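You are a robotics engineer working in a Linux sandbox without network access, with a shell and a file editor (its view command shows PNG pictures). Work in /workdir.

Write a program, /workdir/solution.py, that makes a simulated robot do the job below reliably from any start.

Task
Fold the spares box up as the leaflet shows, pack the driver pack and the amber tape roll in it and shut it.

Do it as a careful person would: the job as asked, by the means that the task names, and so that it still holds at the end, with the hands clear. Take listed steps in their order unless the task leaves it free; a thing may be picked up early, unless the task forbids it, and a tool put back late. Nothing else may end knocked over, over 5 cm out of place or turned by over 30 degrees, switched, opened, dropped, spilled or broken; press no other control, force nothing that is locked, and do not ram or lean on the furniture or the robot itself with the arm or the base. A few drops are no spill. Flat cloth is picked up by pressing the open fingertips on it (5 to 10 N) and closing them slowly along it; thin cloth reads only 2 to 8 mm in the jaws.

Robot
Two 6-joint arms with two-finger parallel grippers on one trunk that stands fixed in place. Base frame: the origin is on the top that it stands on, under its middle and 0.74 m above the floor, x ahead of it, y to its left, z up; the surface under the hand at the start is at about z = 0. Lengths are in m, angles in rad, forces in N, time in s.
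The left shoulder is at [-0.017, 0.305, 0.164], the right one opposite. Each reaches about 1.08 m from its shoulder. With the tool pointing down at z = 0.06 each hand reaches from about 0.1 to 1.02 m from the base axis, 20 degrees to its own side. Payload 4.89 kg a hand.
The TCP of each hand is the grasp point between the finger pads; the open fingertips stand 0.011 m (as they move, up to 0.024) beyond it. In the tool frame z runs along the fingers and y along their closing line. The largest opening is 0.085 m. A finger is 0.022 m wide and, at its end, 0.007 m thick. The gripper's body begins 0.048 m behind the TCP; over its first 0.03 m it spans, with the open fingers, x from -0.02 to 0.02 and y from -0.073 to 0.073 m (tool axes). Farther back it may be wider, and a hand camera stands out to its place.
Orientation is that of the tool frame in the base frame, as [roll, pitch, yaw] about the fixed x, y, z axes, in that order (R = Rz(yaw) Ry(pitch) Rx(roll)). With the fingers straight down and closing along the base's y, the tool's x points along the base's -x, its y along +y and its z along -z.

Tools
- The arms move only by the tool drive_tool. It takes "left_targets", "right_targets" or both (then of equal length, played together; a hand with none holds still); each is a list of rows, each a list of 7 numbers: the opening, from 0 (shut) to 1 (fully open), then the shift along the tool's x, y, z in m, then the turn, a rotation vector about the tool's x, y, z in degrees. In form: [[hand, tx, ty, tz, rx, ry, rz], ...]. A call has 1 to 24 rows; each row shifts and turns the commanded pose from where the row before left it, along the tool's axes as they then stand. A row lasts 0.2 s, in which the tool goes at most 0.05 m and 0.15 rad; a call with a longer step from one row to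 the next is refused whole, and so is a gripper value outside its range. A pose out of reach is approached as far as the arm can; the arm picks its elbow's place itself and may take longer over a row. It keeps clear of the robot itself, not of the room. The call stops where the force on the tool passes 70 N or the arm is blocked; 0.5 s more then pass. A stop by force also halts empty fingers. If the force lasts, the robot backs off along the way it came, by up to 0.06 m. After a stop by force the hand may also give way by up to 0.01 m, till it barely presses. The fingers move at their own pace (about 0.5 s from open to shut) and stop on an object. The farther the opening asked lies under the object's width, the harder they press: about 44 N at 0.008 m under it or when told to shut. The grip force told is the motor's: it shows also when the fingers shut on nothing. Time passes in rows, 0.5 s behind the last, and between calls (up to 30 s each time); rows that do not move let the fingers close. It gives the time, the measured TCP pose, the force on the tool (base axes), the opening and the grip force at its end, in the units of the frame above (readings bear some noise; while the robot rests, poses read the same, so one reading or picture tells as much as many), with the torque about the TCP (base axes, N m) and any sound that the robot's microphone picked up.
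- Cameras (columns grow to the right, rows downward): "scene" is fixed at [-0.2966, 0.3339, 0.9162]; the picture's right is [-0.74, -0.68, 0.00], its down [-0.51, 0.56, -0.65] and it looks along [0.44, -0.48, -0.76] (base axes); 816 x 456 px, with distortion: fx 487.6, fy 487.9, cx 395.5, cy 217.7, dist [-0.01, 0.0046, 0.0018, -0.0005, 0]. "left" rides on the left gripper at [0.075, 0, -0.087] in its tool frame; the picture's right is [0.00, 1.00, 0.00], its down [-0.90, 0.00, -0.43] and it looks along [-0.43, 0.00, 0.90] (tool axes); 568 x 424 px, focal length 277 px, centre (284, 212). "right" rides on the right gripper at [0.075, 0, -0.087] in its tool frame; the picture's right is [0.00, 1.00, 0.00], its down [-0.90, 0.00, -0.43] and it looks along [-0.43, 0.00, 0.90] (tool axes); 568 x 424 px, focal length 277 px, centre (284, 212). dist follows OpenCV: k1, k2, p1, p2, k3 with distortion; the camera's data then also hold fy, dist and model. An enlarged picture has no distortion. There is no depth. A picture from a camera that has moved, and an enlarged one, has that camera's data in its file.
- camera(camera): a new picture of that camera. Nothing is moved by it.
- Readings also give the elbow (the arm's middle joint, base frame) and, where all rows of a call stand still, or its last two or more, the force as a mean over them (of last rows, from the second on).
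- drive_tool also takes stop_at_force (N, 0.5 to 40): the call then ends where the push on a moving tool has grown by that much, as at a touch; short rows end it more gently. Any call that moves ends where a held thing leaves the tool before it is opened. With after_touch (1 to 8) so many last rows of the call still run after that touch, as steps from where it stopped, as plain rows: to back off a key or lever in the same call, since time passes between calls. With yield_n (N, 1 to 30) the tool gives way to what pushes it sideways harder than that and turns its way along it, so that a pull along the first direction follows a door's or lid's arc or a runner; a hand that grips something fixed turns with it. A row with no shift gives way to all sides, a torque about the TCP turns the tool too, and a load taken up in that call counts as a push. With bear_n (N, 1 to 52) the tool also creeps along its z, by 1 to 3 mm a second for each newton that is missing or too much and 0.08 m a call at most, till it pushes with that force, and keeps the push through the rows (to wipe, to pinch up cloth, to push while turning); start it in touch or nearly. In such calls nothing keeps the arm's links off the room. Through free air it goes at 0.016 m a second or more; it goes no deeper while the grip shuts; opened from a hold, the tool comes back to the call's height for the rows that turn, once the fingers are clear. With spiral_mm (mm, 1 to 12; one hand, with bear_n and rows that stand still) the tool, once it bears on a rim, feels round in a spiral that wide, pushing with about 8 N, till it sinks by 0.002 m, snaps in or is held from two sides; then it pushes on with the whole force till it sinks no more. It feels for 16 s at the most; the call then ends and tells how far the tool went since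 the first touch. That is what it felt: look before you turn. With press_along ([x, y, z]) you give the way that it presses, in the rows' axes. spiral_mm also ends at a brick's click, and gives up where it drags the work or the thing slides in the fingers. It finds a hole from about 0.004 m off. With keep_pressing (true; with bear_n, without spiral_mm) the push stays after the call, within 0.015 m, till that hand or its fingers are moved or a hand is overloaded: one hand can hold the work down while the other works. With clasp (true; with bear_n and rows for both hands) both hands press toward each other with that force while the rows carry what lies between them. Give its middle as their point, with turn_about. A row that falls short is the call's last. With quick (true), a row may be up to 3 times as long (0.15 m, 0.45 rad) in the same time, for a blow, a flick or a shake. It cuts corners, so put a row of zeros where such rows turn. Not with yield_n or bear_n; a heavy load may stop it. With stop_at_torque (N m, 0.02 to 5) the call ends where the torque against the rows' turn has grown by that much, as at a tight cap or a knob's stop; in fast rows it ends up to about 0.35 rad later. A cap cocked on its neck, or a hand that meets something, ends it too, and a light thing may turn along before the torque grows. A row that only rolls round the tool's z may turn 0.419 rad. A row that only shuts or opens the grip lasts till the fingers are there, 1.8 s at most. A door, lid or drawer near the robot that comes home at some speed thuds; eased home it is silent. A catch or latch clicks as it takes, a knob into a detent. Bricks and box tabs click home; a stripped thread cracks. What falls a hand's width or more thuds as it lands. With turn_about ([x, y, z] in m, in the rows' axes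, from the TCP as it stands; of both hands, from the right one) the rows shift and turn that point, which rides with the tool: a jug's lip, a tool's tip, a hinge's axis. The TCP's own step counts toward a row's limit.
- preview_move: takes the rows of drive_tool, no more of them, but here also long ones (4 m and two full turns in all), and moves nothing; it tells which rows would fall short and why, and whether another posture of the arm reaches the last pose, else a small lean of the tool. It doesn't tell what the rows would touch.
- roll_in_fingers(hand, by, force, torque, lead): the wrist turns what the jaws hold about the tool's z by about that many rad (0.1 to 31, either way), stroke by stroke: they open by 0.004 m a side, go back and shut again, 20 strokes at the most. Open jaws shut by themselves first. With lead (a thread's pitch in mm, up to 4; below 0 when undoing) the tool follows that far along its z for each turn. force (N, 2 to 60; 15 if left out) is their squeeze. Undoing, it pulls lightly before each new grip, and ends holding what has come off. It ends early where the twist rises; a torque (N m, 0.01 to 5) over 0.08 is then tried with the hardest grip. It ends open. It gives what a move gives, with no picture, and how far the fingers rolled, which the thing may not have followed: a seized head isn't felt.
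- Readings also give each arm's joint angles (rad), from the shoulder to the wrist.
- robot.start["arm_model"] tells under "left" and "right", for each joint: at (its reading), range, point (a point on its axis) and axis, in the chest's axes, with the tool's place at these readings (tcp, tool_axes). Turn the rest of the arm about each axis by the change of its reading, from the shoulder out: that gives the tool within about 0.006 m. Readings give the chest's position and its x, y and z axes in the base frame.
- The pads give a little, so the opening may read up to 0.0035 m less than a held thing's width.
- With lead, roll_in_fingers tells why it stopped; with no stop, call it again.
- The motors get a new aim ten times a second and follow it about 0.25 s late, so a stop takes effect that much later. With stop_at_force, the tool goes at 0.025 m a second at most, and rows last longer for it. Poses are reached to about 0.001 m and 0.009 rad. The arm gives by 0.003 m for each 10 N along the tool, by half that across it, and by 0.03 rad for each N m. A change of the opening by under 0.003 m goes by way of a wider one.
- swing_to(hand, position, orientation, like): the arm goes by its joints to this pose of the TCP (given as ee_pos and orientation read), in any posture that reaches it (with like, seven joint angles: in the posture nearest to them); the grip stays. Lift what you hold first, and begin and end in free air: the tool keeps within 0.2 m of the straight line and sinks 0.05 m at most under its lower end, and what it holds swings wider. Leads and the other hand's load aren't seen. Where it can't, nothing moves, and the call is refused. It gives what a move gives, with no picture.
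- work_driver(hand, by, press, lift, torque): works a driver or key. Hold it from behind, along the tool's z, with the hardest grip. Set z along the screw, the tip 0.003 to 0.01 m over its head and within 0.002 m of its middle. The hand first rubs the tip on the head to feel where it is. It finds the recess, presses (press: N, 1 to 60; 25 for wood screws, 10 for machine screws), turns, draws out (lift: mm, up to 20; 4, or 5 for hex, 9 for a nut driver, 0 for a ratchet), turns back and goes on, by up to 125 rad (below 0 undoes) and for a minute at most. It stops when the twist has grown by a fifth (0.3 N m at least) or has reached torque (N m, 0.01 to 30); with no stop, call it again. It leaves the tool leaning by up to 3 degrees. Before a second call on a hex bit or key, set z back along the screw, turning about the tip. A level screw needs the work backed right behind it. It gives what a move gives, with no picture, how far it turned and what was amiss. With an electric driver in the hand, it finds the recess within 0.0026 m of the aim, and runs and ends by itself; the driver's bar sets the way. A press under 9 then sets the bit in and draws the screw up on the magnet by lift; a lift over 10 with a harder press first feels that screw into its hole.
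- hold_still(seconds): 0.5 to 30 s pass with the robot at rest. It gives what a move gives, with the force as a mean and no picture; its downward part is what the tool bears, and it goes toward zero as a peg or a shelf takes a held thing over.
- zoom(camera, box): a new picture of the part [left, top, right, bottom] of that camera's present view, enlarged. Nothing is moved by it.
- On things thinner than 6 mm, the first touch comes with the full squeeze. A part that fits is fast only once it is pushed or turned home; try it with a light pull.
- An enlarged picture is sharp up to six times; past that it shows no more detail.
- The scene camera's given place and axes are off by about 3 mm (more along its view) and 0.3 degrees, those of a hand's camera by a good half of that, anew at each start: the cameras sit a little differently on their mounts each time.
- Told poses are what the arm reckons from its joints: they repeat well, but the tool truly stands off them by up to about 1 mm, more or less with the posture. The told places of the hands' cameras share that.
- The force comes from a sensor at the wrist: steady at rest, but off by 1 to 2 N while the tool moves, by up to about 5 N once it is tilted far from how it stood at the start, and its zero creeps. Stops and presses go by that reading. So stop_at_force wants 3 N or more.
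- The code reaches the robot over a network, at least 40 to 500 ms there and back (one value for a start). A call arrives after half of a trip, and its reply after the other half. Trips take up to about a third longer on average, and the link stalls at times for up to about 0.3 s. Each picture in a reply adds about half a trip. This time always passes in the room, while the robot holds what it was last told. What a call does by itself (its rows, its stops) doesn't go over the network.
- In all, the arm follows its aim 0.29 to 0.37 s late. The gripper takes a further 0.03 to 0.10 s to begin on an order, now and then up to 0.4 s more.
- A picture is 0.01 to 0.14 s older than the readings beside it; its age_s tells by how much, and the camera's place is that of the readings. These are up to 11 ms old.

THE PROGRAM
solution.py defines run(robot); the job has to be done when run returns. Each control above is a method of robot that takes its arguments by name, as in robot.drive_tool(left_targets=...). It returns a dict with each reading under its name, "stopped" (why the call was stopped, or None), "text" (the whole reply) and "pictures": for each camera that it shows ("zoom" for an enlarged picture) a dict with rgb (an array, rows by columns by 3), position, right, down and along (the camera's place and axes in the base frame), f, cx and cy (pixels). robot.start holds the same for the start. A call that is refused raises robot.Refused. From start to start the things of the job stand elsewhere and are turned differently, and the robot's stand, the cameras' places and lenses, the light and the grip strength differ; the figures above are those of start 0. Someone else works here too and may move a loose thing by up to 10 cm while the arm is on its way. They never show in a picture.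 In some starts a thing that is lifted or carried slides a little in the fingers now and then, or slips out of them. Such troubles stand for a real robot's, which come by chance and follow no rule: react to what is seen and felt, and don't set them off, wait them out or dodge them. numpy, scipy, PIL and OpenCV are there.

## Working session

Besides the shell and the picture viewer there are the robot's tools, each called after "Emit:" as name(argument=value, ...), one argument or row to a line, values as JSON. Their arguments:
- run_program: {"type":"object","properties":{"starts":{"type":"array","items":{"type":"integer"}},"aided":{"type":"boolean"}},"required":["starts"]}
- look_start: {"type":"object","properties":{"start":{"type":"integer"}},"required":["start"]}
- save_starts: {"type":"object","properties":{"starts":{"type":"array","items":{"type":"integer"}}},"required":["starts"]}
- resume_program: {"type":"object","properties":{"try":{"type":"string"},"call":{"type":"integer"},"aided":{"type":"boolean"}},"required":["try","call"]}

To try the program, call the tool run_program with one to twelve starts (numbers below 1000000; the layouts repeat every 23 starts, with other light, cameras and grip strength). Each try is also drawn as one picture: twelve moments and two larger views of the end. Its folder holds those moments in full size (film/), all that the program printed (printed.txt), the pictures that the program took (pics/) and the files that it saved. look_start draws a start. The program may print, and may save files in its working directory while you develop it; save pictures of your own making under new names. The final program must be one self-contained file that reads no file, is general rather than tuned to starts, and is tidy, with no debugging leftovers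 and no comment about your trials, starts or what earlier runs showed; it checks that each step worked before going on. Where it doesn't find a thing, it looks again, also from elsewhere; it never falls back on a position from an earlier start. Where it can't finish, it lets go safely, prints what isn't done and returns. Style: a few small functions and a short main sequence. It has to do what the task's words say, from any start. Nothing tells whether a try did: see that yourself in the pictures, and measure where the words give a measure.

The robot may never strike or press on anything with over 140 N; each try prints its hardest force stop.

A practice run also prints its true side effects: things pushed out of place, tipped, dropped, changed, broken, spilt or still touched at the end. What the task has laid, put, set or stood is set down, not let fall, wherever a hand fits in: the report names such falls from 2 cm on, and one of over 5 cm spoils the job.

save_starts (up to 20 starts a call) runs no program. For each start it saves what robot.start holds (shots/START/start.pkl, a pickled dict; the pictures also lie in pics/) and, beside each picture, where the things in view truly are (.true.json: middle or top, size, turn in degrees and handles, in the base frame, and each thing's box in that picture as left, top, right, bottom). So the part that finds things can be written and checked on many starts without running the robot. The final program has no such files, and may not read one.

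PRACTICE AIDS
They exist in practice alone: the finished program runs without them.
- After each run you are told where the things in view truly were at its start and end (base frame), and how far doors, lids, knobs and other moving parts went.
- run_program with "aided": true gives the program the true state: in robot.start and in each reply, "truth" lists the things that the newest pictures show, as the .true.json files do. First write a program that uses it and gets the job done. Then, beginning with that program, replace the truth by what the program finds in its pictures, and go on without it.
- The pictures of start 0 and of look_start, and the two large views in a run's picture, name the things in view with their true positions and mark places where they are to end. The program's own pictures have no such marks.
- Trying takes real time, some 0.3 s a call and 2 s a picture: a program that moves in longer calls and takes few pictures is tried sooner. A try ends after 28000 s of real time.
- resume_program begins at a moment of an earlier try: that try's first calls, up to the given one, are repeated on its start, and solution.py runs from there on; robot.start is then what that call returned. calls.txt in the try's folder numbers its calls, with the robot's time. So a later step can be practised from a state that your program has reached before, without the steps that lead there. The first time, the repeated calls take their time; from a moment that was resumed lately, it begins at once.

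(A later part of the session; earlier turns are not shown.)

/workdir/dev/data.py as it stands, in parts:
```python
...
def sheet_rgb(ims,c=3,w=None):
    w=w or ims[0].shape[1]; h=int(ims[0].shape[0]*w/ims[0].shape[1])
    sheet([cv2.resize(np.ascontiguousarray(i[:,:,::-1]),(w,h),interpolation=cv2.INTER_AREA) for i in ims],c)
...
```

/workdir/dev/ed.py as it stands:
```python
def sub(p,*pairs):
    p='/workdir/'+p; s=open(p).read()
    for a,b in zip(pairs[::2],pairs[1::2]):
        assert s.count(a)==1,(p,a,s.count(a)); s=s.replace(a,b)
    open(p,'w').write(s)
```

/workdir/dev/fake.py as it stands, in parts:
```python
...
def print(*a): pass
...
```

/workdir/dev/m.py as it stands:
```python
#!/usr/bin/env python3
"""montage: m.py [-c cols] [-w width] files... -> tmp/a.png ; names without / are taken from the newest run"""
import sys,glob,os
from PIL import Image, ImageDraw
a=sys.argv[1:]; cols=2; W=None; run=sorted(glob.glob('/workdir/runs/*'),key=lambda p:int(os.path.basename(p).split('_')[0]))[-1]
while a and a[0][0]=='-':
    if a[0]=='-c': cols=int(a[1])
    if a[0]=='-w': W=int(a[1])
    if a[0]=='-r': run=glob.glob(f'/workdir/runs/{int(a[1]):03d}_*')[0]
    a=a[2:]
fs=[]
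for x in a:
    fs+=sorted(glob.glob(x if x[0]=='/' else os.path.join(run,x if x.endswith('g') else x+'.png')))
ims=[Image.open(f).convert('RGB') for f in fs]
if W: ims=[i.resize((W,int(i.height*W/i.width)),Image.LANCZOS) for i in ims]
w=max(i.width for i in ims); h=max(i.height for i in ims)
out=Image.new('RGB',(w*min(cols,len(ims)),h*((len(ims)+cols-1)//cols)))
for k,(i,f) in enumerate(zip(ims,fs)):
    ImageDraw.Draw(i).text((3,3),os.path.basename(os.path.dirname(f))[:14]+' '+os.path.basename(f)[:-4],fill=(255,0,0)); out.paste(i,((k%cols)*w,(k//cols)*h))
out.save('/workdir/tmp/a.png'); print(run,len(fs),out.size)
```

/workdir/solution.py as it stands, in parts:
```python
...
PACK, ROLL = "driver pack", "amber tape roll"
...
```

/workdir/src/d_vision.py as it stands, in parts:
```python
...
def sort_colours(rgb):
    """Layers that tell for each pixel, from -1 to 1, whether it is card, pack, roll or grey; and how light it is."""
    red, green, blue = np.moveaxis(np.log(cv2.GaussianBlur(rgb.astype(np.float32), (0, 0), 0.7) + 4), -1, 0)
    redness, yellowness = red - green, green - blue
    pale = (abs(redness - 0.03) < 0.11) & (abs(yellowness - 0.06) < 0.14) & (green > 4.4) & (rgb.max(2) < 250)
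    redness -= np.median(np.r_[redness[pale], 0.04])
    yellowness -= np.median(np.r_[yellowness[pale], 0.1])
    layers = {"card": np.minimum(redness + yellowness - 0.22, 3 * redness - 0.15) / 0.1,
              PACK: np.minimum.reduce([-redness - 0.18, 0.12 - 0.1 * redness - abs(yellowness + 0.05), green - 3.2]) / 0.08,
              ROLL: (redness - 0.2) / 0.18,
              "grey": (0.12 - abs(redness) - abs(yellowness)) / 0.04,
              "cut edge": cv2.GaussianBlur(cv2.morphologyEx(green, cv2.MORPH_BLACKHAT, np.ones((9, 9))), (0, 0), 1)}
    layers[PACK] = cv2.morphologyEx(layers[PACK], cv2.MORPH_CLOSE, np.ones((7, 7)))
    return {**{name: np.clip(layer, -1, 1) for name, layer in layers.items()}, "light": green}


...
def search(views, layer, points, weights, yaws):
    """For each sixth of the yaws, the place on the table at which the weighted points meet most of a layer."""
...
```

```bash
cd /workdir && d=$PWD/runs/127_start211/pics; python dev/m.py -c 4 -w 400 $d/176_left.png $d/180_left.png $d/186_left.png $d/193_left.png $d/177_right.png $d/181_right.png $d/187_right.png $d/194_right.png $d/043_left.png $d/044_right.png $d/074_left.png $d/075_right.png; cat $d/194_right.json; cat dev/data.py; ls dev
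```

```text
/workdir/runs/127_start204 12 (1600, 894)
{"position": [0.194, -0.214, 0.4477], "right": [-0.709, -0.7052, 0.0024], "down": [-0.6357, 0.6405, 0.4311], "along": [-0.3055, 0.3041, -0.9023], "f": 277.1, "cx": 284.0, "cy": 212.0, "age_s": 0.039}from lay import *
np.set_printoptions(precision=3,suppress=True,linewidth=200)
def load(f):
    d=pickle.load(open(f,'rb')); d['rgb']=cv2.imdecode(d['rgb'],1); d['file']=f; return d
def pics(run,start='*'): return [load(f) for f in sorted(glob.glob(f'/workdir/runs/{int(run):03d}_start{start}/p*.pkl'))]
def sheet_rgb(ims,c=3,w=None):
    w=w or ims[0].shape[1]; h=int(ims[0].shape[0]*w/ims[0].shape[1])
    sheet([cv2.resize(np.ascontiguousarray(i[:,:,::-1]),(w,h),interpolation=cv2.INTER_AREA) for i in ims],c)
if __name__=='__main__':
    P=pics(sys.argv[1],sys.argv[2]); idx=[int(a) for a in sys.argv[3:]] or range(len(P))
    sheet_rgb([cv2.putText(P[i]['rgb'].copy(),f"{i} {P[i]['tag']}",(5,15),0,0.5,(255,0,0)) for i in idx],3 if len(idx)!=4 else 2,520)
class Bag: pass
def views_of(P,offsets=None,leaflet=None):
    offsets=offsets or {h:np.zeros(3) for h in HANDS}; V=[]
    for p in P:
        h=p['cam']
        if h=='scene': continue
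        r=p['reading']; sp=lambda h:arm_spheres(h,np.delete(r[h+'_joint angles'],2),r[h+'_opening'])
        v=View(p,offsets[h],np.r_[FEET,sp(h)[:23],sp(other(h))],r[h+'_opening']); v.hide_leaflet(leaflet); v.p=p; V.append(v)
    return V
NAMES = {'side-':'left side','side+':'right side','front ear-':'left front ear','front ear+':'right front ear','back ear-':'left back ear','back ear+':'right back ear','front':'front wall','rim':'wall top','inner':'inner wall','back':'back wall','lid':'lid','wing-':'left lid wing','wing+':'right lid wing','flap':'lid flap'}
def truth(p):
    T=p['truth']; g=lambda n: None if n not in T else np.array([*T[n]['centre'][:2],T[n]['yaw']],float); L=g('box leaflet')
    return dict(box=g('spares box'),pack=g(PACK),roll=g(ROLL),leaflet=None if L is None else np.array([*place(L,[0,-0.0965,0])[:2],L[2]]),folds={k:T['spares box '+n]['now'] for k,n in NAMES.items() if 'spares box '+n in T})
def err(a,b,m=360):
    if a is None or b is None: return f'{a}/{b}'
    return '%.1f,%.1f,%.1f'%(*(1000*(a-b)[:2]),(a[2]-b[2]+m/2)%m-m/2)
def overlay(v,solids,name=None):
    im=v.p['rgb'].copy() if name is None else cv2.cvtColor(np.uint8(127+120*v.layers[name]),cv2.COLOR_GRAY2RGB)
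    for c in solids: cv2.polylines(im,[cv2.convexHull(np.int32(16*v.project(c)))],True,(255,0,0),1,cv2.LINE_AA,4)
    return im
at
b
c1.py
data.py
dbg.py
e3.py
ed.py
fake.py
l
lay.py
lf.py
m.py
p1.py
pv.py
q.py
reach.py
real.py
res.py
room.py
rp.py
s
s1.py
s2.py
simplan.py
spy.py
st.py
state.py
stub.py
t1.py
t2.py
t3.py
t4.py
tk.py
v1.py
v2.py
v3.py
v4.py
v5.py
v6.py
v7.py
v8.py
v9.py
zy.py
zz.py
```

View /workdir/tmp/a.png

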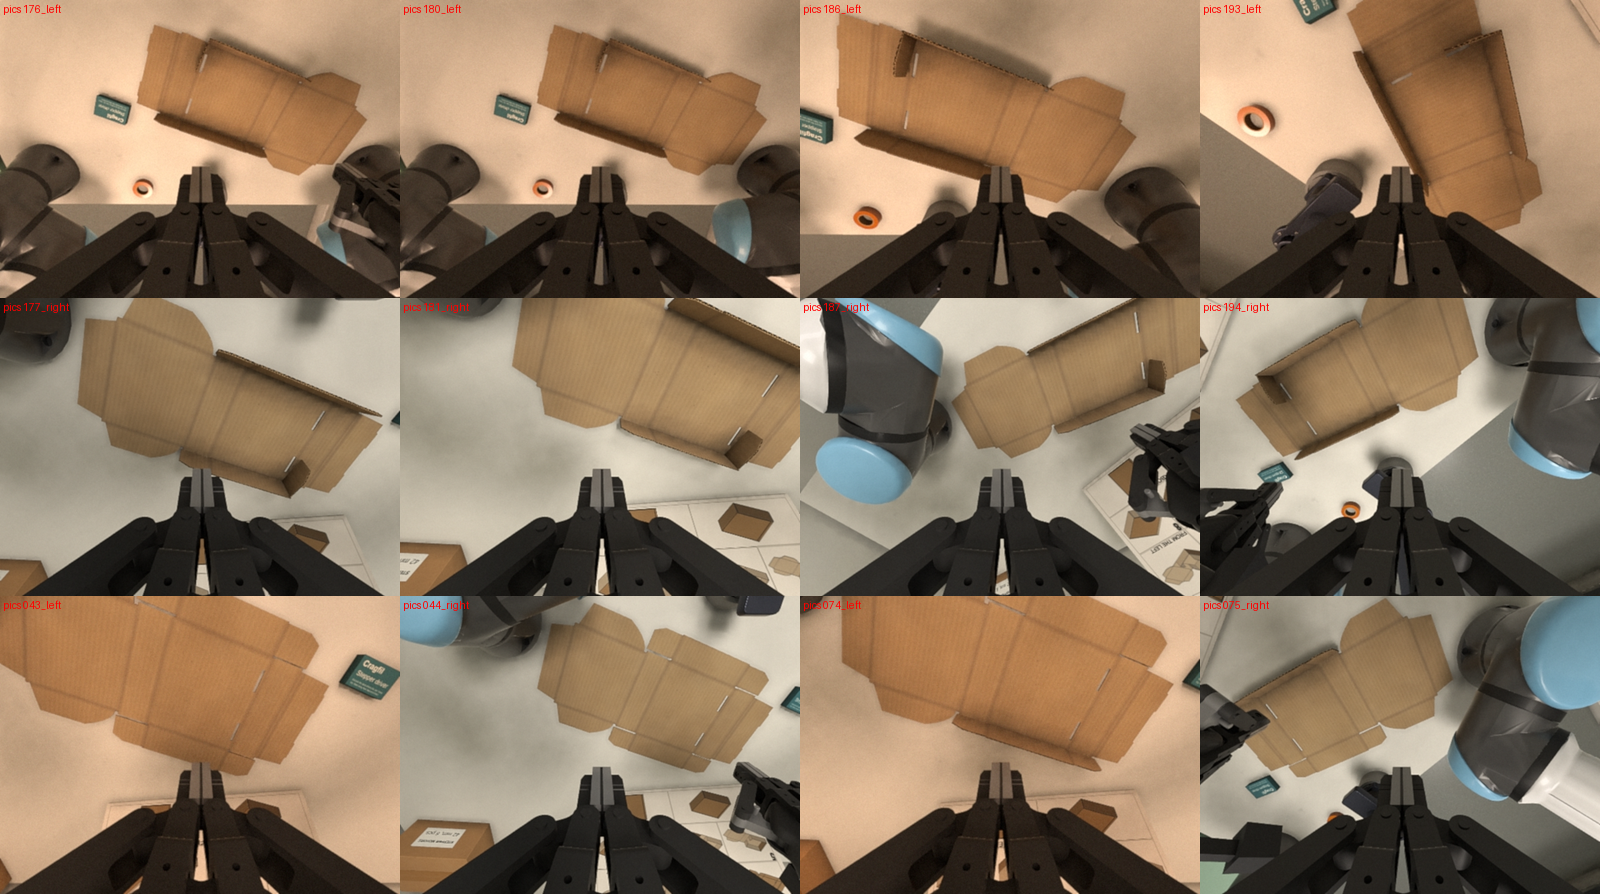

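```bash
cd /workdir && cat dev/lay.py | head -20; cat > dev/wb.py <<'E'
import glob,re,cv2,numpy as np,pickle
np.set_printoptions(precision=2,suppress=True,linewidth=200)
dirs={}
for d in sorted(glob.glob('/workdir/runs/*_start*'))+sorted(glob.glob('/workdir/shots/*')):
    s=int(re.search(r'(\d+)\D*$',d).group(1)) if 'shots' in d else int(re.search(r'start(\d+)',d).group(1))
    n=len(glob.glob(d+'/pics/*left.png'))
    if n>dirs.get(s,(0,))[0]: dirs[s]=(n,d)
def logs(rgb): 
    r,g,b=np.moveaxis(np.log(cv2.GaussianBlur(rgb.astype(np.float32),(0,0),0.7)+4),-1,0); return r-g,g-b,g
def rd(f): return cv2.imread(f)[:,:,::-1].copy()
if __name__=='__main__':
    rows=[]
    for s,(n,d) in sorted(dirs.items()):
        for h in ('left','right'):
            F=sorted(glob.glob(d+f'/pics/*{h}.png'))[1:]
            if len(F)<8: continue
            out=[]
            for f in F[::max(len(F)//8,1)]:
                rgb=rd(f)
                if rgb.shape[:2]!=(424,568): continue
                R,Yl,G=logs(rgb)
                m=(rgb.max(2)<250)&(G>np.percentile(G[:240],75))
                if m.sum()<100: continue
                fin=np.zeros_like(m); fin[385:424,185:250]=1; fin[385:424,320:385]=1
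                out.append([np.median(R[m]),np.median(Yl[m]),np.median(G[m]),np.median(R[fin]),np.median(Yl[fin]),np.median(G[fin])])
            out=np.array(out); rows.append([s,h=='right',*np.median(out,0),*(out[:,3:5].std(0))])
    rows=np.array(rows); np.save('/workdir/tmp/wb.npy',rows); print(len(rows))
    print(np.percentile(rows[:,2:],[0,1,5,25,50,75,95,99,100],axis=0))
    for k in (2,3):
        o=np.argsort(rows[:,k]); print(rows[o[:5]]); print(rows[o[-6:]])
    for k in (2,3):
        A=np.c_[rows[:,k+3],np.ones(len(rows))]; c=np.linalg.lstsq(A,rows[:,k],rcond=None)[0]; print(c,(A@c-rows[:,k]).std(),abs(A@c-rows[:,k]).max())
E
python dev/wb.py
```

```text
import sys,json,glob,pickle; sys.path.insert(0,'/workdir')
import numpy as np, cv2
src=''.join(open(f).read() for f in sorted(glob.glob('/workdir/src/*.py'))); exec(compile(src,'src','exec'))
def layout(k):
    T={}
    for f in glob.glob(f'/workdir/shots/{k}/pics/*.true.json'):
        for t in json.load(open(f))['things']: T[t['name']]=t
    g=lambda n: None if n not in T else np.array([*T[n]['centre'][:2],T[n]['yaw']],float)
    L=g('box leaflet')
    return dict(box=g('spares box'),pack=g('driver pack'),roll=g('amber tape roll'),leaflet=None if L is None else np.array([*place(L,[0,-0.0965,0])[:2],L[2]]),T=T)
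S=230
def px(p): return np.round(np.c_[(0.75-np.atleast_2d(p)[:,1])*S,(0.75-np.atleast_2d(p)[:,0])*S]).astype(np.int32)
def draw(l,k='',extra=()):
    im=np.full((int(1.15*S),int(1.5*S),3),255,np.uint8)
    if l['box'] is not None:
        for n in PANELS: cv2.fillPoly(im,[px(place(l['box'],PANELS[n][3]))],(90,140,190) if n!='floor' else (50,100,150))
    for b,c in extra:
        for n in PANELS: cv2.polylines(im,[px(place(b,PANELS[n][3]))],True,c)
    for c,r in (((0.06,0.42),0.075),((0.06,-0.42),0.075),((0,0),0.05)): cv2.circle(im,tuple(px(np.array(c))[0].tolist()),int(r*S),(80,80,80),1)
    if l['leaflet'] is not None: cv2.polylines(im,[px(place(l['leaflet'],[[-.21,0,0],[.21,0,0],[.21,.195,0],[-.21,.195,0]]))],True,(0,0,255))
194
[[-0.06 -0.01  4.52 -0.07 -0.02  2.49  0.    0.01]
 [-0.04  0.01  5.06 -0.05  0.02  3.33  0.01  0.01]
 [-0.01  0.03  5.12 -0.01  0.04  3.41  0.01  0.01]
 [ 0.02  0.05  5.22  0.03  0.08  3.53  0.01  0.01]
 [ 0.03  0.08  5.28  0.05  0.11  3.61  0.01  0.02]
 [ 0.06  0.1   5.35  0.08  0.13  3.72  0.02  0.02]
 [ 0.08  0.12  5.43  0.11  0.16  3.83  0.02  0.03]
 [ 0.11  0.14  5.47  0.13  0.18  3.89  0.05  0.03]
 [ 0.18  0.2   5.48  0.23  0.27  4.05  0.07  0.06]]
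[[ 32.     1.    -0.06  -0.01   5.28  -0.07  -0.02   3.59   0.02   0.02]
 [ 39.     1.    -0.06   0.02   5.41  -0.06   0.04   3.83   0.03   0.02]
 [  3.     0.    -0.04   0.01   5.22  -0.05   0.02   3.55   0.02   0.02]
 [206.     0.    -0.03   0.06   5.47  -0.04   0.09   3.77   0.01   0.01]
 [109.     1.    -0.03   0.05   5.29  -0.02   0.08   3.67   0.02   0.02]]
[[ 97.     1.     0.09   0.1    5.06   0.12   0.16   3.33   0.02   0.02]
 [201.     1.     0.1    0.1    5.27   0.13   0.14   3.58   0.02   0.03]
 [  9.     0.     0.11   0.13   5.29   0.14   0.16   3.66   0.02   0.02]
 [ 72.     0.     0.11   0.11   5.26   0.13   0.15   3.57   0.01   0.01]
 [ 19.     0.     0.11   0.15   5.32   0.13   0.18   3.67   0.01   0.01]
 [211.     0.     0.18   0.2    5.29   0.23   0.27   3.62   0.02   0.02]]
[[ 32.     1.    -0.06  -0.01   5.28  -0.07  -0.02   3.59   0.02   0.02]
 [  3.     0.    -0.04   0.01   5.22  -0.05   0.02   3.55   0.02   0.02]
 [210.     1.    -0.02   0.01   5.32  -0.03   0.02   3.59   0.     0.01]
 [ 93.     1.     0.02   0.02   5.33   0.02   0.02   3.8    0.01   0.01]
 [203.     0.    -0.02   0.02   5.48  -0.02   0.03   4.05   0.01   0.01]]
[[ 13.     0.     0.04   0.13   5.33   0.05   0.18   3.71   0.02   0.01]
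 [ 86.     0.     0.08   0.13   5.31   0.1    0.17   3.7    0.01   0.02]
 [ 86.     1.     0.07   0.14   5.3    0.1    0.19   3.73   0.02   0.02]
 [ 99.     0.     0.08   0.14   5.05   0.08   0.18   3.48   0.01   0.02]
 [ 19.     0.     0.11   0.15   5.32   0.13   0.18   3.67   0.01   0.01]
 [211.     0.     0.18   0.2    5.29   0.23   0.27   3.62   0.02   0.02]]
[ 0.78 -0.  ] 0.006325954384516784 0.01751911607650883
[ 0.75 -0.  ] 0.006111131157920572 0.017416512860930614
```

Emit:
save_starts(
  starts=[3000,3001,3002,3003,3004,3005,3006,3007,3008,3009,3010,3011,3012,3013,3014,3015,3016,3017,3018,3019],
)

```text
shots/3000: start.pkl, pics/000_scene.true.json, pics/000_right.true.json, pics/000_left.true.json
shots/3001: start.pkl, pics/000_scene.true.json, pics/000_right.true.json, pics/000_left.true.json
shots/3002: start.pkl, pics/000_scene.true.json, pics/000_right.true.json, pics/000_left.true.json
shots/3003: start.pkl, pics/000_scene.true.json, pics/000_right.true.json, pics/000_left.true.json
shots/3004: start.pkl, pics/000_scene.true.json, pics/000_right.true.json, pics/000_left.true.json
shots/3005: start.pkl, pics/000_scene.true.json, pics/000_right.true.json, pics/000_left.true.json
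shots/3006: start.pkl, pics/000_scene.true.json, pics/000_right.true.json, pics/000_left.true.json
shots/3007: start.pkl, pics/000_scene.true.json, pics/000_right.true.json, pics/000_left.true.json
shots/3008: start.pkl, pics/000_scene.true.json, pics/000_right.true.json, pics/000_left.true.json
start 3009: the simulator could not run this start; take another
shots/3010: start.pkl, pics/000_scene.true.json, pics/000_right.true.json, pics/000_left.true.json
shots/3011: start.pkl, pics/000_scene.true.json, pics/000_right.true.json, pics/000_left.true.json
shots/3012: start.pkl, pics/000_scene.true.json, pics/000_right.true.json, pics/000_left.true.json
shots/3013: start.pkl, pics/000_scene.true.json, pics/000_right.true.json, pics/000_left.true.json
shots/3014: start.pkl, pics/000_scene.true.json, pics/000_right.true.json, pics/000_left.true.json
shots/3015: start.pkl, pics/000_scene.true.json, pics/000_right.true.json, pics/000_left.true.json
shots/3016: start.pkl, pics/000_scene.true.json, pics/000_right.true.json, pics/000_left.true.json
shots/3017: start.pkl, pics/000_scene.true.json, pics/000_right.true.json, pics/000_left.true.json
shots/3018: start.pkl, pics/000_scene.true.json, pics/000_right.true.json, pics/000_left.true.json
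shots/3019: start.pkl, pics/000_scene.true.json, pics/000_right.true.json, pics/000_left.true.json
```

View /workdir/runs/127_start209/film.png

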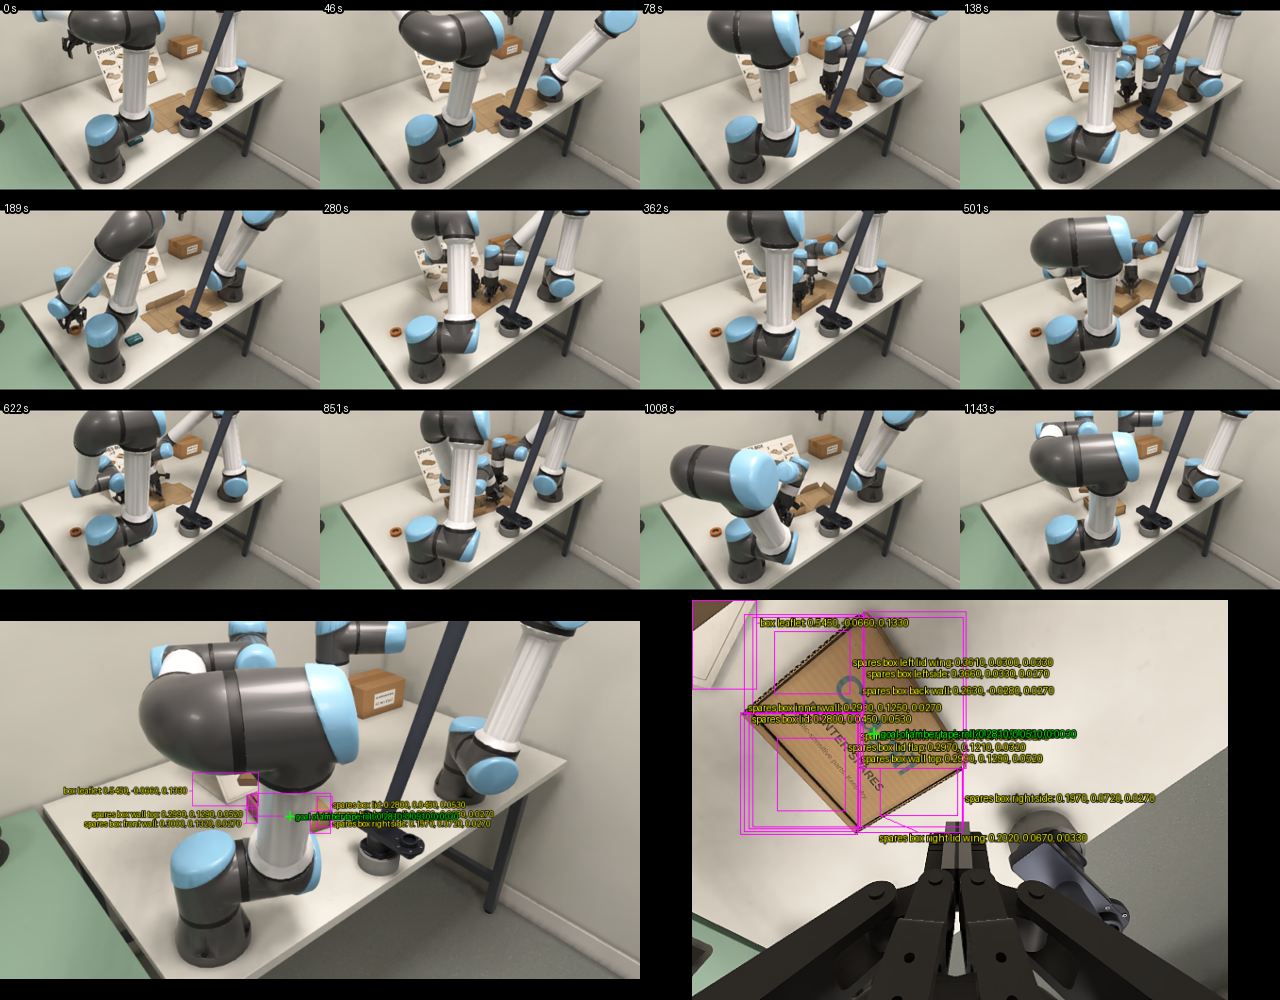

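```bash
cd /workdir && d=$PWD/runs/127_start209; cat $d/printed.txt; ls $d/pics/*.png | wc -l; grep -n camera $d/calls.txt | tail -36 | awk '{printf "%s:%s ", $1,$2}'; python dev/m.py -c 6 -w 300 $(ls $d/pics/*.png | tail -36)
```

```text
Looking again, as the driver pack can't be reached.
Looking again, as the driver pack can't be reached.
100
322:322:775.2 327:327:793.0 328:328:793.5 336:336:807.0 337:337:807.5 341:341:814.6 342:342:815.1 360:360:863.0 361:361:863.5 365:365:872.5 366:366:872.9 377:377:900.1 378:378:900.6 382:382:910.3 389:389:922.4 393:393:930.5 394:394:930.9 398:398:943.6 399:399:944.1 403:403:958.6 404:404:959.1 411:411:985.0 416:416:998.3 417:417:998.8 421:421:1009.2 431:431:1029.5 435:435:1035.7 436:436:1036.2 440:440:1044.5 450:450:1063.2 454:454:1070.0 455:455:1070.4 459:459:1078.9 460:460:1079.4 482:482:1142.0 483:483:1142.5 /workdir/runs/127_start204 36 (1800, 1338)
```

View /workdir/tmp/a.png

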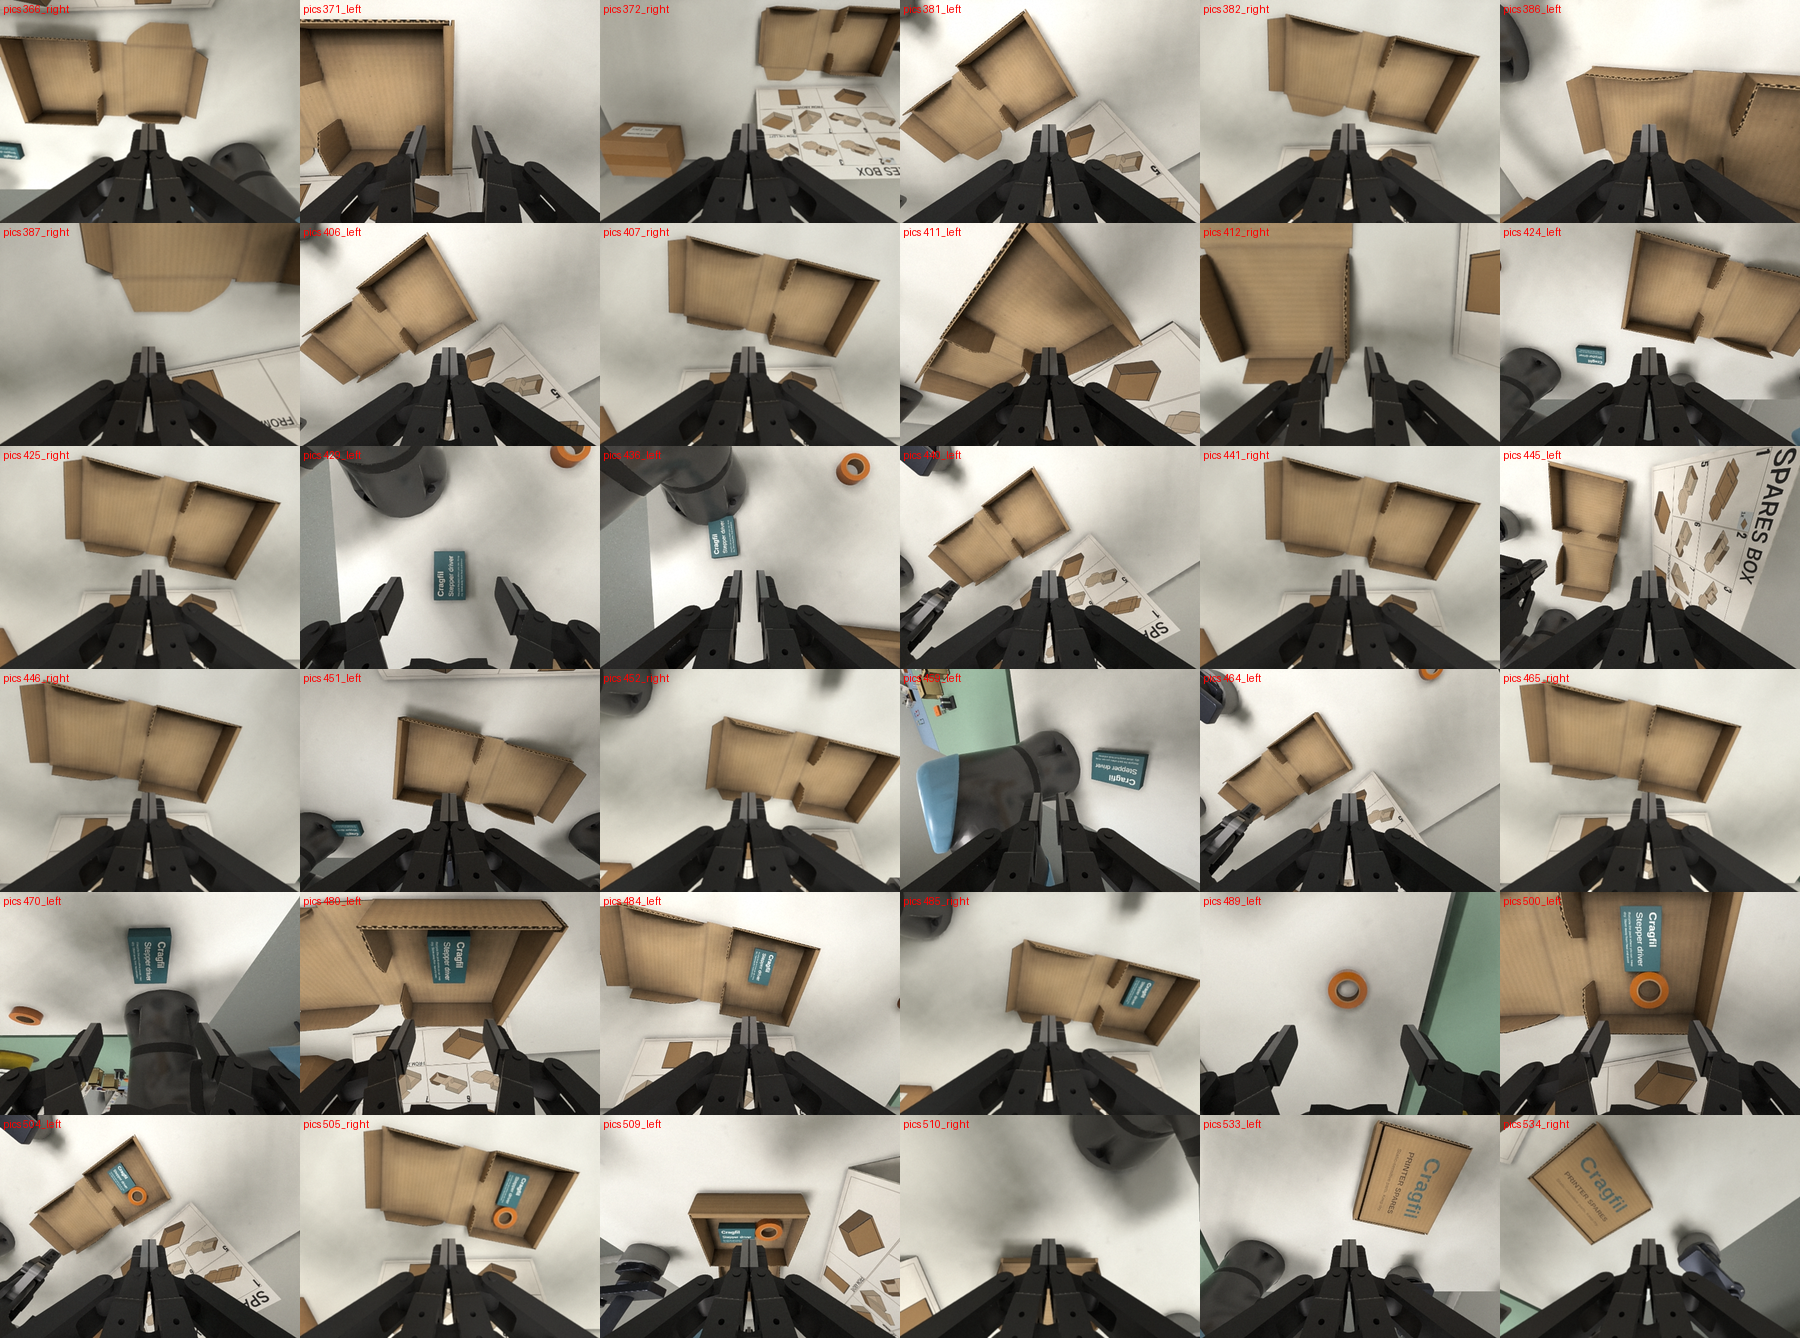

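Emit:
save_starts(
  starts=[3020,3021,3022,3023,3024,3025,3026,3027,3028,3029,3030,3031,3032,3033,3034,3035,3036,3037,3038,3039],
)

```text
shots/3020: start.pkl, pics/000_scene.true.json, pics/000_right.true.json, pics/000_left.true.json
shots/3021: start.pkl, pics/000_scene.true.json, pics/000_right.true.json, pics/000_left.true.json
shots/3022: start.pkl, pics/000_scene.true.json, pics/000_right.true.json, pics/000_left.true.json
shots/3023: start.pkl, pics/000_scene.true.json, pics/000_right.true.json, pics/000_left.true.json
shots/3024: start.pkl, pics/000_scene.true.json, pics/000_right.true.json, pics/000_left.true.json
shots/3025: start.pkl, pics/000_scene.true.json, pics/000_right.true.json, pics/000_left.true.json
shots/3026: start.pkl, pics/000_scene.true.json, pics/000_right.true.json, pics/000_left.true.json
shots/3027: start.pkl, pics/000_scene.true.json, pics/000_right.true.json, pics/000_left.true.json
shots/3028: start.pkl, pics/000_scene.true.json, pics/000_right.true.json, pics/000_left.true.json
shots/3029: start.pkl, pics/000_scene.true.json, pics/000_right.true.json, pics/000_left.true.json
shots/3030: start.pkl, pics/000_scene.true.json, pics/000_right.true.json, pics/000_left.true.json
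shots/3031: start.pkl, pics/000_scene.true.json, pics/000_right.true.json, pics/000_left.true.json
shots/3032: start.pkl, pics/000_scene.true.json, pics/000_right.true.json, pics/000_left.true.json
shots/3033: start.pkl, pics/000_scene.true.json, pics/000_right.true.json, pics/000_left.true.json
shots/3034: start.pkl, pics/000_scene.true.json, pics/000_right.true.json, pics/000_left.true.json
shots/3035: start.pkl, pics/000_scene.true.json, pics/000_right.true.json, pics/000_left.true.json
shots/3036: start.pkl, pics/000_scene.true.json, pics/000_right.true.json, pics/000_left.true.json
shots/3037: start.pkl, pics/000_scene.true.json, pics/000_right.true.json, pics/000_left.true.json
shots/3038: start.pkl, pics/000_scene.true.json, pics/000_right.true.json, pics/000_left.true.json
shots/3039: start.pkl, pics/000_scene.true.json, pics/000_right.true.json, pics/000_left.true.json
```

Emit:
save_starts(
  starts=[3040,3041,3042,3043,3044,3045,3046,3047,3048,3049,3050,3051,3052,3053,3054,3055,3056,3057,3058,3059],
)

```text
shots/3040: start.pkl, pics/000_scene.true.json, pics/000_right.true.json, pics/000_left.true.json
shots/3041: start.pkl, pics/000_scene.true.json, pics/000_right.true.json, pics/000_left.true.json
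shots/3042: start.pkl, pics/000_scene.true.json, pics/000_right.true.json, pics/000_left.true.json
shots/3043: start.pkl, pics/000_scene.true.json, pics/000_right.true.json, pics/000_left.true.json
shots/3044: start.pkl, pics/000_scene.true.json, pics/000_right.true.json, pics/000_left.true.json
shots/3045: start.pkl, pics/000_scene.true.json, pics/000_right.true.json, pics/000_left.true.json
shots/3046: start.pkl, pics/000_scene.true.json, pics/000_right.true.json, pics/000_left.true.json
shots/3047: start.pkl, pics/000_scene.true.json, pics/000_right.true.json, pics/000_left.true.json
shots/3048: start.pkl, pics/000_scene.true.json, pics/000_right.true.json, pics/000_left.true.json
shots/3049: start.pkl, pics/000_scene.true.json, pics/000_right.true.json, pics/000_left.true.json
shots/3050: start.pkl, pics/000_scene.true.json, pics/000_right.true.json, pics/000_left.true.json
shots/3051: start.pkl, pics/000_scene.true.json, pics/000_right.true.json, pics/000_left.true.json
shots/3052: start.pkl, pics/000_scene.true.json, pics/000_right.true.json, pics/000_left.true.json
shots/3053: start.pkl, pics/000_scene.true.json, pics/000_right.true.json, pics/000_left.true.json
shots/3054: start.pkl, pics/000_scene.true.json, pics/000_right.true.json, pics/000_left.true.json
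shots/3055: start.pkl, pics/000_scene.true.json, pics/000_right.true.json, pics/000_left.true.json
shots/3056: start.pkl, pics/000_scene.true.json, pics/000_right.true.json, pics/000_left.true.json
shots/3057: start.pkl, pics/000_scene.true.json, pics/000_right.true.json, pics/000_left.true.json
shots/3058: start.pkl, pics/000_scene.true.json, pics/000_right.true.json, pics/000_left.true.json
shots/3059: start.pkl, pics/000_scene.true.json, pics/000_right.true.json, pics/000_left.true.json
```

Emit:
save_starts(
  starts=[3060,3061,3062,3063,3064,3065,3066,3067,3068,3069,3070,3071,3072,3073,3074,3075,3076,3077,3078,3079],
)

```text
shots/3060: start.pkl, pics/000_scene.true.json, pics/000_right.true.json, pics/000_left.true.json
shots/3061: start.pkl, pics/000_scene.true.json, pics/000_right.true.json, pics/000_left.true.json
shots/3062: start.pkl, pics/000_scene.true.json, pics/000_right.true.json, pics/000_left.true.json
shots/3063: start.pkl, pics/000_scene.true.json, pics/000_right.true.json, pics/000_left.true.json
shots/3064: start.pkl, pics/000_scene.true.json, pics/000_right.true.json, pics/000_left.true.json
shots/3065: start.pkl, pics/000_scene.true.json, pics/000_right.true.json, pics/000_left.true.json
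shots/3066: start.pkl, pics/000_scene.true.json, pics/000_right.true.json, pics/000_left.true.json
shots/3067: start.pkl, pics/000_scene.true.json, pics/000_right.true.json, pics/000_left.true.json
shots/3068: start.pkl, pics/000_scene.true.json, pics/000_right.true.json, pics/000_left.true.json
shots/3069: start.pkl, pics/000_scene.true.json, pics/000_right.true.json, pics/000_left.true.json
shots/3070: start.pkl, pics/000_scene.true.json, pics/000_right.true.json, pics/000_left.true.json
shots/3071: start.pkl, pics/000_scene.true.json, pics/000_right.true.json, pics/000_left.true.json
shots/3072: start.pkl, pics/000_scene.true.json, pics/000_right.true.json, pics/000_left.true.json
shots/3073: start.pkl, pics/000_scene.true.json, pics/000_right.true.json, pics/000_left.true.json
shots/3074: start.pkl, pics/000_scene.true.json, pics/000_right.true.json, pics/000_left.true.json
shots/3075: start.pkl, pics/000_scene.true.json, pics/000_right.true.json, pics/000_left.true.json
shots/3076: start.pkl, pics/000_scene.true.json, pics/000_right.true.json, pics/000_left.true.json
shots/3077: start.pkl, pics/000_scene.true.json, pics/000_right.true.json, pics/000_left.true.json
shots/3078: start.pkl, pics/000_scene.true.json, pics/000_right.true.json, pics/000_left.true.json
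shots/3079: start.pkl, pics/000_scene.true.json, pics/000_right.true.json, pics/000_left.true.json
```

Emit:
save_starts(
  starts=[3080,3081,3082,3083,3084,3085,3086,3087,3088,3089,3090,3091,3092,3093,3094,3095,3096,3097,3098,3099],
)

```text
shots/3080: start.pkl, pics/000_scene.true.json, pics/000_right.true.json, pics/000_left.true.json
shots/3081: start.pkl, pics/000_scene.true.json, pics/000_right.true.json, pics/000_left.true.json
shots/3082: start.pkl, pics/000_scene.true.json, pics/000_right.true.json, pics/000_left.true.json
shots/3083: start.pkl, pics/000_scene.true.json, pics/000_right.true.json, pics/000_left.true.json
shots/3084: start.pkl, pics/000_scene.true.json, pics/000_right.true.json, pics/000_left.true.json
shots/3085: start.pkl, pics/000_scene.true.json, pics/000_right.true.json, pics/000_left.true.json
shots/3086: start.pkl, pics/000_scene.true.json, pics/000_right.true.json, pics/000_left.true.json
shots/3087: start.pkl, pics/000_scene.true.json, pics/000_right.true.json, pics/000_left.true.json
shots/3088: start.pkl, pics/000_scene.true.json, pics/000_right.true.json, pics/000_left.true.json
shots/3089: start.pkl, pics/000_scene.true.json, pics/000_right.true.json, pics/000_left.true.json
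shots/3090: start.pkl, pics/000_scene.true.json, pics/000_right.true.json, pics/000_left.true.json
shots/3091: start.pkl, pics/000_scene.true.json, pics/000_right.true.json, pics/000_left.true.json
shots/3092: start.pkl, pics/000_scene.true.json, pics/000_right.true.json, pics/000_left.true.json
shots/3093: start.pkl, pics/000_scene.true.json, pics/000_right.true.json, pics/000_left.true.json
shots/3094: start.pkl, pics/000_scene.true.json, pics/000_right.true.json, pics/000_left.true.json
shots/3095: start.pkl, pics/000_scene.true.json, pics/000_right.true.json, pics/000_left.true.json
shots/3096: start.pkl, pics/000_scene.true.json, pics/000_right.true.json, pics/000_left.true.json
shots/3097: start.pkl, pics/000_scene.true.json, pics/000_right.true.json, pics/000_left.true.json
shots/3098: start.pkl, pics/000_scene.true.json, pics/000_right.true.json, pics/000_left.true.json
shots/3099: start.pkl, pics/000_scene.true.json, pics/000_right.true.json, pics/000_left.true.json
```

```bash
cd /workdir && cat > dev/wb2.py <<'E'
from wb import *
rows=[]
for s,(n,d) in sorted(dirs.items()):
    for h in ('left','right'):
        F=sorted(glob.glob(d+f'/pics/000_{h}.png'))
        if not F: continue
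        rgb=rd(F[0]); R,Yl,G=logs(rgb)
        dark=np.zeros(G.shape,bool); dark[-70:]=1; dark&=G<np.percentile(G[dark],50)
        g=rgb[...,1].astype(np.float32); hp=g-cv2.GaussianBlur(g,(0,0),1.5)
        m=cv2.erode(np.uint8(dark),np.ones((5,5)))>0
        gr=np.hypot(*np.gradient(cv2.GaussianBlur(g,(0,0),0.5)))[230:]
        rows.append([s,h=='right',np.median(R[dark]),np.median(Yl[dark]),np.median(G[dark]),np.percentile(G,90),(rgb.max(2)>=250).mean(),1.48*np.median(abs(hp)),1.48*np.median(abs(R[dark]-np.median(R[dark]))),np.percentile(gr,99.7)/np.percentile(g[230:],80),*rgb.shape[:2]])
rows=np.array(rows); print(len(rows)); print('start right R Y Gdark G90 sat noise Rnoise sharp')
print(np.percentile(rows[:,2:],[0,1,5,25,50,75,95,99,100],axis=0))
for k in range(2,10):
    o=np.argsort(rows[:,k]); print(k,[(int(r[0]),int(r[1]),round(float(r[k]),2)) for r in rows[o[:4]]],[(int(r[0]),int(r[1]),round(float(r[k]),2)) for r in rows[o[-5:]]])
E
cd dev && python wb2.py
```

```text
422
start right R Y Gdark G90 sat noise Rnoise sharp
[[ -0.15  -0.02   2.45   4.49   0.     0.7    0.01   0.24 424.   568.  ]
 [ -0.06   0.01   3.18   4.92   0.     0.75   0.01   0.26 424.   568.  ]
 [ -0.02   0.04   3.29   5.02   0.     0.8    0.01   0.28 424.   568.  ]
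 [  0.02   0.08   3.45   5.19   0.     1.03   0.02   0.35 424.   568.  ]
 [  0.05   0.1    3.55   5.28   0.     1.36   0.02   0.4  424.   568.  ]
 [  0.07   0.13   3.65   5.36   0.     1.92   0.03   0.47 424.   568.  ]
 [  0.11   0.17   3.77   5.47   0.09   2.63   0.04   0.55 424.   568.  ]
 [  0.14   0.2    3.85   5.52   0.21   2.93   0.05   0.65 424.   568.  ]
 [  0.21   0.28   3.91   5.56   0.3    3.04   0.06   0.73 424.   568.  ]]
2 [(3044, 0, -0.15), (3086, 0, -0.15), (3017, 1, -0.09), (3079, 1, -0.07)] [(3023, 0, 0.14), (3092, 1, 0.15), (3063, 1, 0.15), (3067, 1, 0.19), (211, 0, 0.21)]
3 [(3082, 0, -0.02), (32, 1, -0.02), (122, 0, 0.01), (169, 1, 0.01)] [(19, 0, 0.2), (3087, 1, 0.2), (3063, 0, 0.21), (3067, 1, 0.21), (211, 0, 0.28)]
4 [(15, 1, 2.45), (192, 0, 2.95), (3094, 1, 3.14), (3078, 0, 3.17)] [(11, 0, 3.85), (3048, 1, 3.87), (3071, 0, 3.88), (123, 1, 3.91), (3090, 0, 3.91)]
5 [(15, 1, 4.49), (3042, 0, 4.84), (192, 0, 4.85), (3065, 0, 4.9)] [(3051, 0, 5.52), (3058, 1, 5.55), (93, 1, 5.55), (3090, 0, 5.55), (123, 1, 5.56)]
6 [(3010, 0, 0.0), (3004, 0, 0.0), (3003, 1, 0.0), (3002, 1, 0.0)] [(3051, 0, 0.21), (93, 1, 0.22), (3052, 1, 0.24), (3090, 0, 0.28), (123, 1, 0.3)]
7 [(3056, 1, 0.7), (3043, 0, 0.72), (3094, 0, 0.72), (3002, 0, 0.73)] [(3016, 1, 2.93), (18, 1, 2.96), (105, 0, 2.97), (3061, 1, 3.02), (3072, 0, 3.04)]
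8 [(126, 1, 0.01), (3032, 1, 0.01), (3023, 1, 0.01), (3071, 1, 0.01)] [(3015, 0, 0.05), (211, 0, 0.05), (23, 1, 0.05), (15, 1, 0.06), (3078, 0, 0.06)]
9 [(208, 1, 0.24), (52, 1, 0.25), (98, 1, 0.25), (3099, 1, 0.26)] [(3052, 1, 0.66), (146, 0, 0.66), (192, 0, 0.72), (100, 0, 0.72), (3025, 1, 0.73)]
```

```bash
cd /workdir && cp solution.py old/solution_v1.py && cd dev && python - <<'E'
from ed import sub
sub('src/d_vision.py','''    pale = (abs(redness - 0.03) < 0.11) & (abs(yellowness - 0.06) < 0.14) & (green > 4.4) & (rgb.max(2) < 250)
    redness -= np.median(np.r_[redness[pale], 0.04])
    yellowness -= np.median(np.r_[yellowness[pale], 0.1])
''','''    # The black fingers at the picture's foot show the colour cast roughly, the pale surfaces then closely.
    fingers = green[-70:] <= np.median(green[-70:])
    for tint in (redness, yellowness):
        tint -= 0.77 * np.median(tint[-70:][fingers])
    pale = (abs(redness) < 0.1) & (abs(yellowness) < 0.12) & (green > 4.4) & (rgb.max(2) < 250)
    for tint in (redness, yellowness):
        tint -= np.median(np.r_[tint[pale], np.zeros(500)])
''')
E
cat > wb3.py <<'E'
from data import *
from wb import rd,logs,dirs
new=sort_colours; ns={}; exec(open('/workdir/old/solution_v1.py').read(),ns); old=ns['sort_colours']
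def show(L): return np.uint8(np.dstack([127+120*L['card'],127+120*L[PACK],127+120*L[ROLL]]))
if sys.argv[1]=='show':
    F=['runs/127_start211/pics/176_left.png','runs/127_start211/pics/193_left.png','runs/127_start211/pics/010_left.png','shots/3044/pics/000_left.png','shots/3086/pics/000_left.png','shots/3067/pics/000_right.png']
    I=[rd('/workdir/'+f) for f in F]
    sheet_rgb(I+[show(old(i)) for i in I]+[show(new(i)) for i in I]+[np.uint8(np.dstack([127+120*new(i)['grey']]*3)) for i in I],6,300)
else:
    out=[]
    for s,(n,d) in sorted(dirs.items()):
        F=sorted(glob.glob(d+'/pics/*t.png'))
        for f in F[::max(len(F)//14,1)]:
            i=rd(f)
            if i.shape[:2]!=(424,568): continue
            a,b=old(i),new(i); m=(abs(a[ROLL])<1)&(abs(b[ROLL])<1)
            out.append((float(np.median((a[ROLL]-b[ROLL])[m]))*0.18 if m.any() else 0,float(((a['card']>0)!=(b['card']>0))[:230].mean()),f[9:]))
    print(len(out),np.percentile([o[0] for o in out],[0,1,10,50,90,99,100]))
    for o in sorted(out,key=lambda o:-abs(o[0]))[:25]: print('%.3f %.3f %s'%o)
E
python wb3.py cmp; python wb3.py show
```

```text
1711 [-0.09 -0.   -0.    0.    0.    0.    0.25]
0.245 0.639 runs/127_start211/pics/141_left.png
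0.194 0.730 runs/127_start211/pics/025_left.png
0.163 0.376 runs/127_start211/pics/160_left.png
0.154 0.215 runs/127_start211/pics/186_left.png
0.144 0.015 runs/127_start211/pics/043_left.png
0.143 0.018 runs/127_start211/pics/078_left.png
0.097 0.014 runs/127_start211/pics/112_left.png
-0.092 0.010 shots/3044/pics/000_left.png
0.050 0.002 runs/127_start211/pics/000_left.png
-0.023 0.001 shots/3086/pics/000_left.png
0.020 0.033 shots/3067/pics/000_right.png
0.005 0.001 runs/074_start0/pics/201_left.png
-0.005 0.004 shots/3054/pics/000_right.png
-0.004 0.004 shots/3017/pics/000_right.png
0.003 0.011 runs/111_start72/pics/540_left.png
-0.003 0.002 shots/3095/pics/000_left.png
-0.002 0.002 shots/3049/pics/000_left.png
-0.002 0.003 runs/121_start92/pics/000_left.png
0.002 0.000 runs/087_start19/pics/079_left.png
-0.002 0.002 shots/3073/pics/000_right.png
0.002 0.000 shots/3008/pics/000_left.png
0.002 0.000 runs/082_start9/pics/068_left.png
0.002 0.000 runs/074_start1/pics/118_left.png
-0.001 0.005 runs/111_start73/pics/353_left.png
0.001 0.000 runs/126_start108/pics/343_left.png
```

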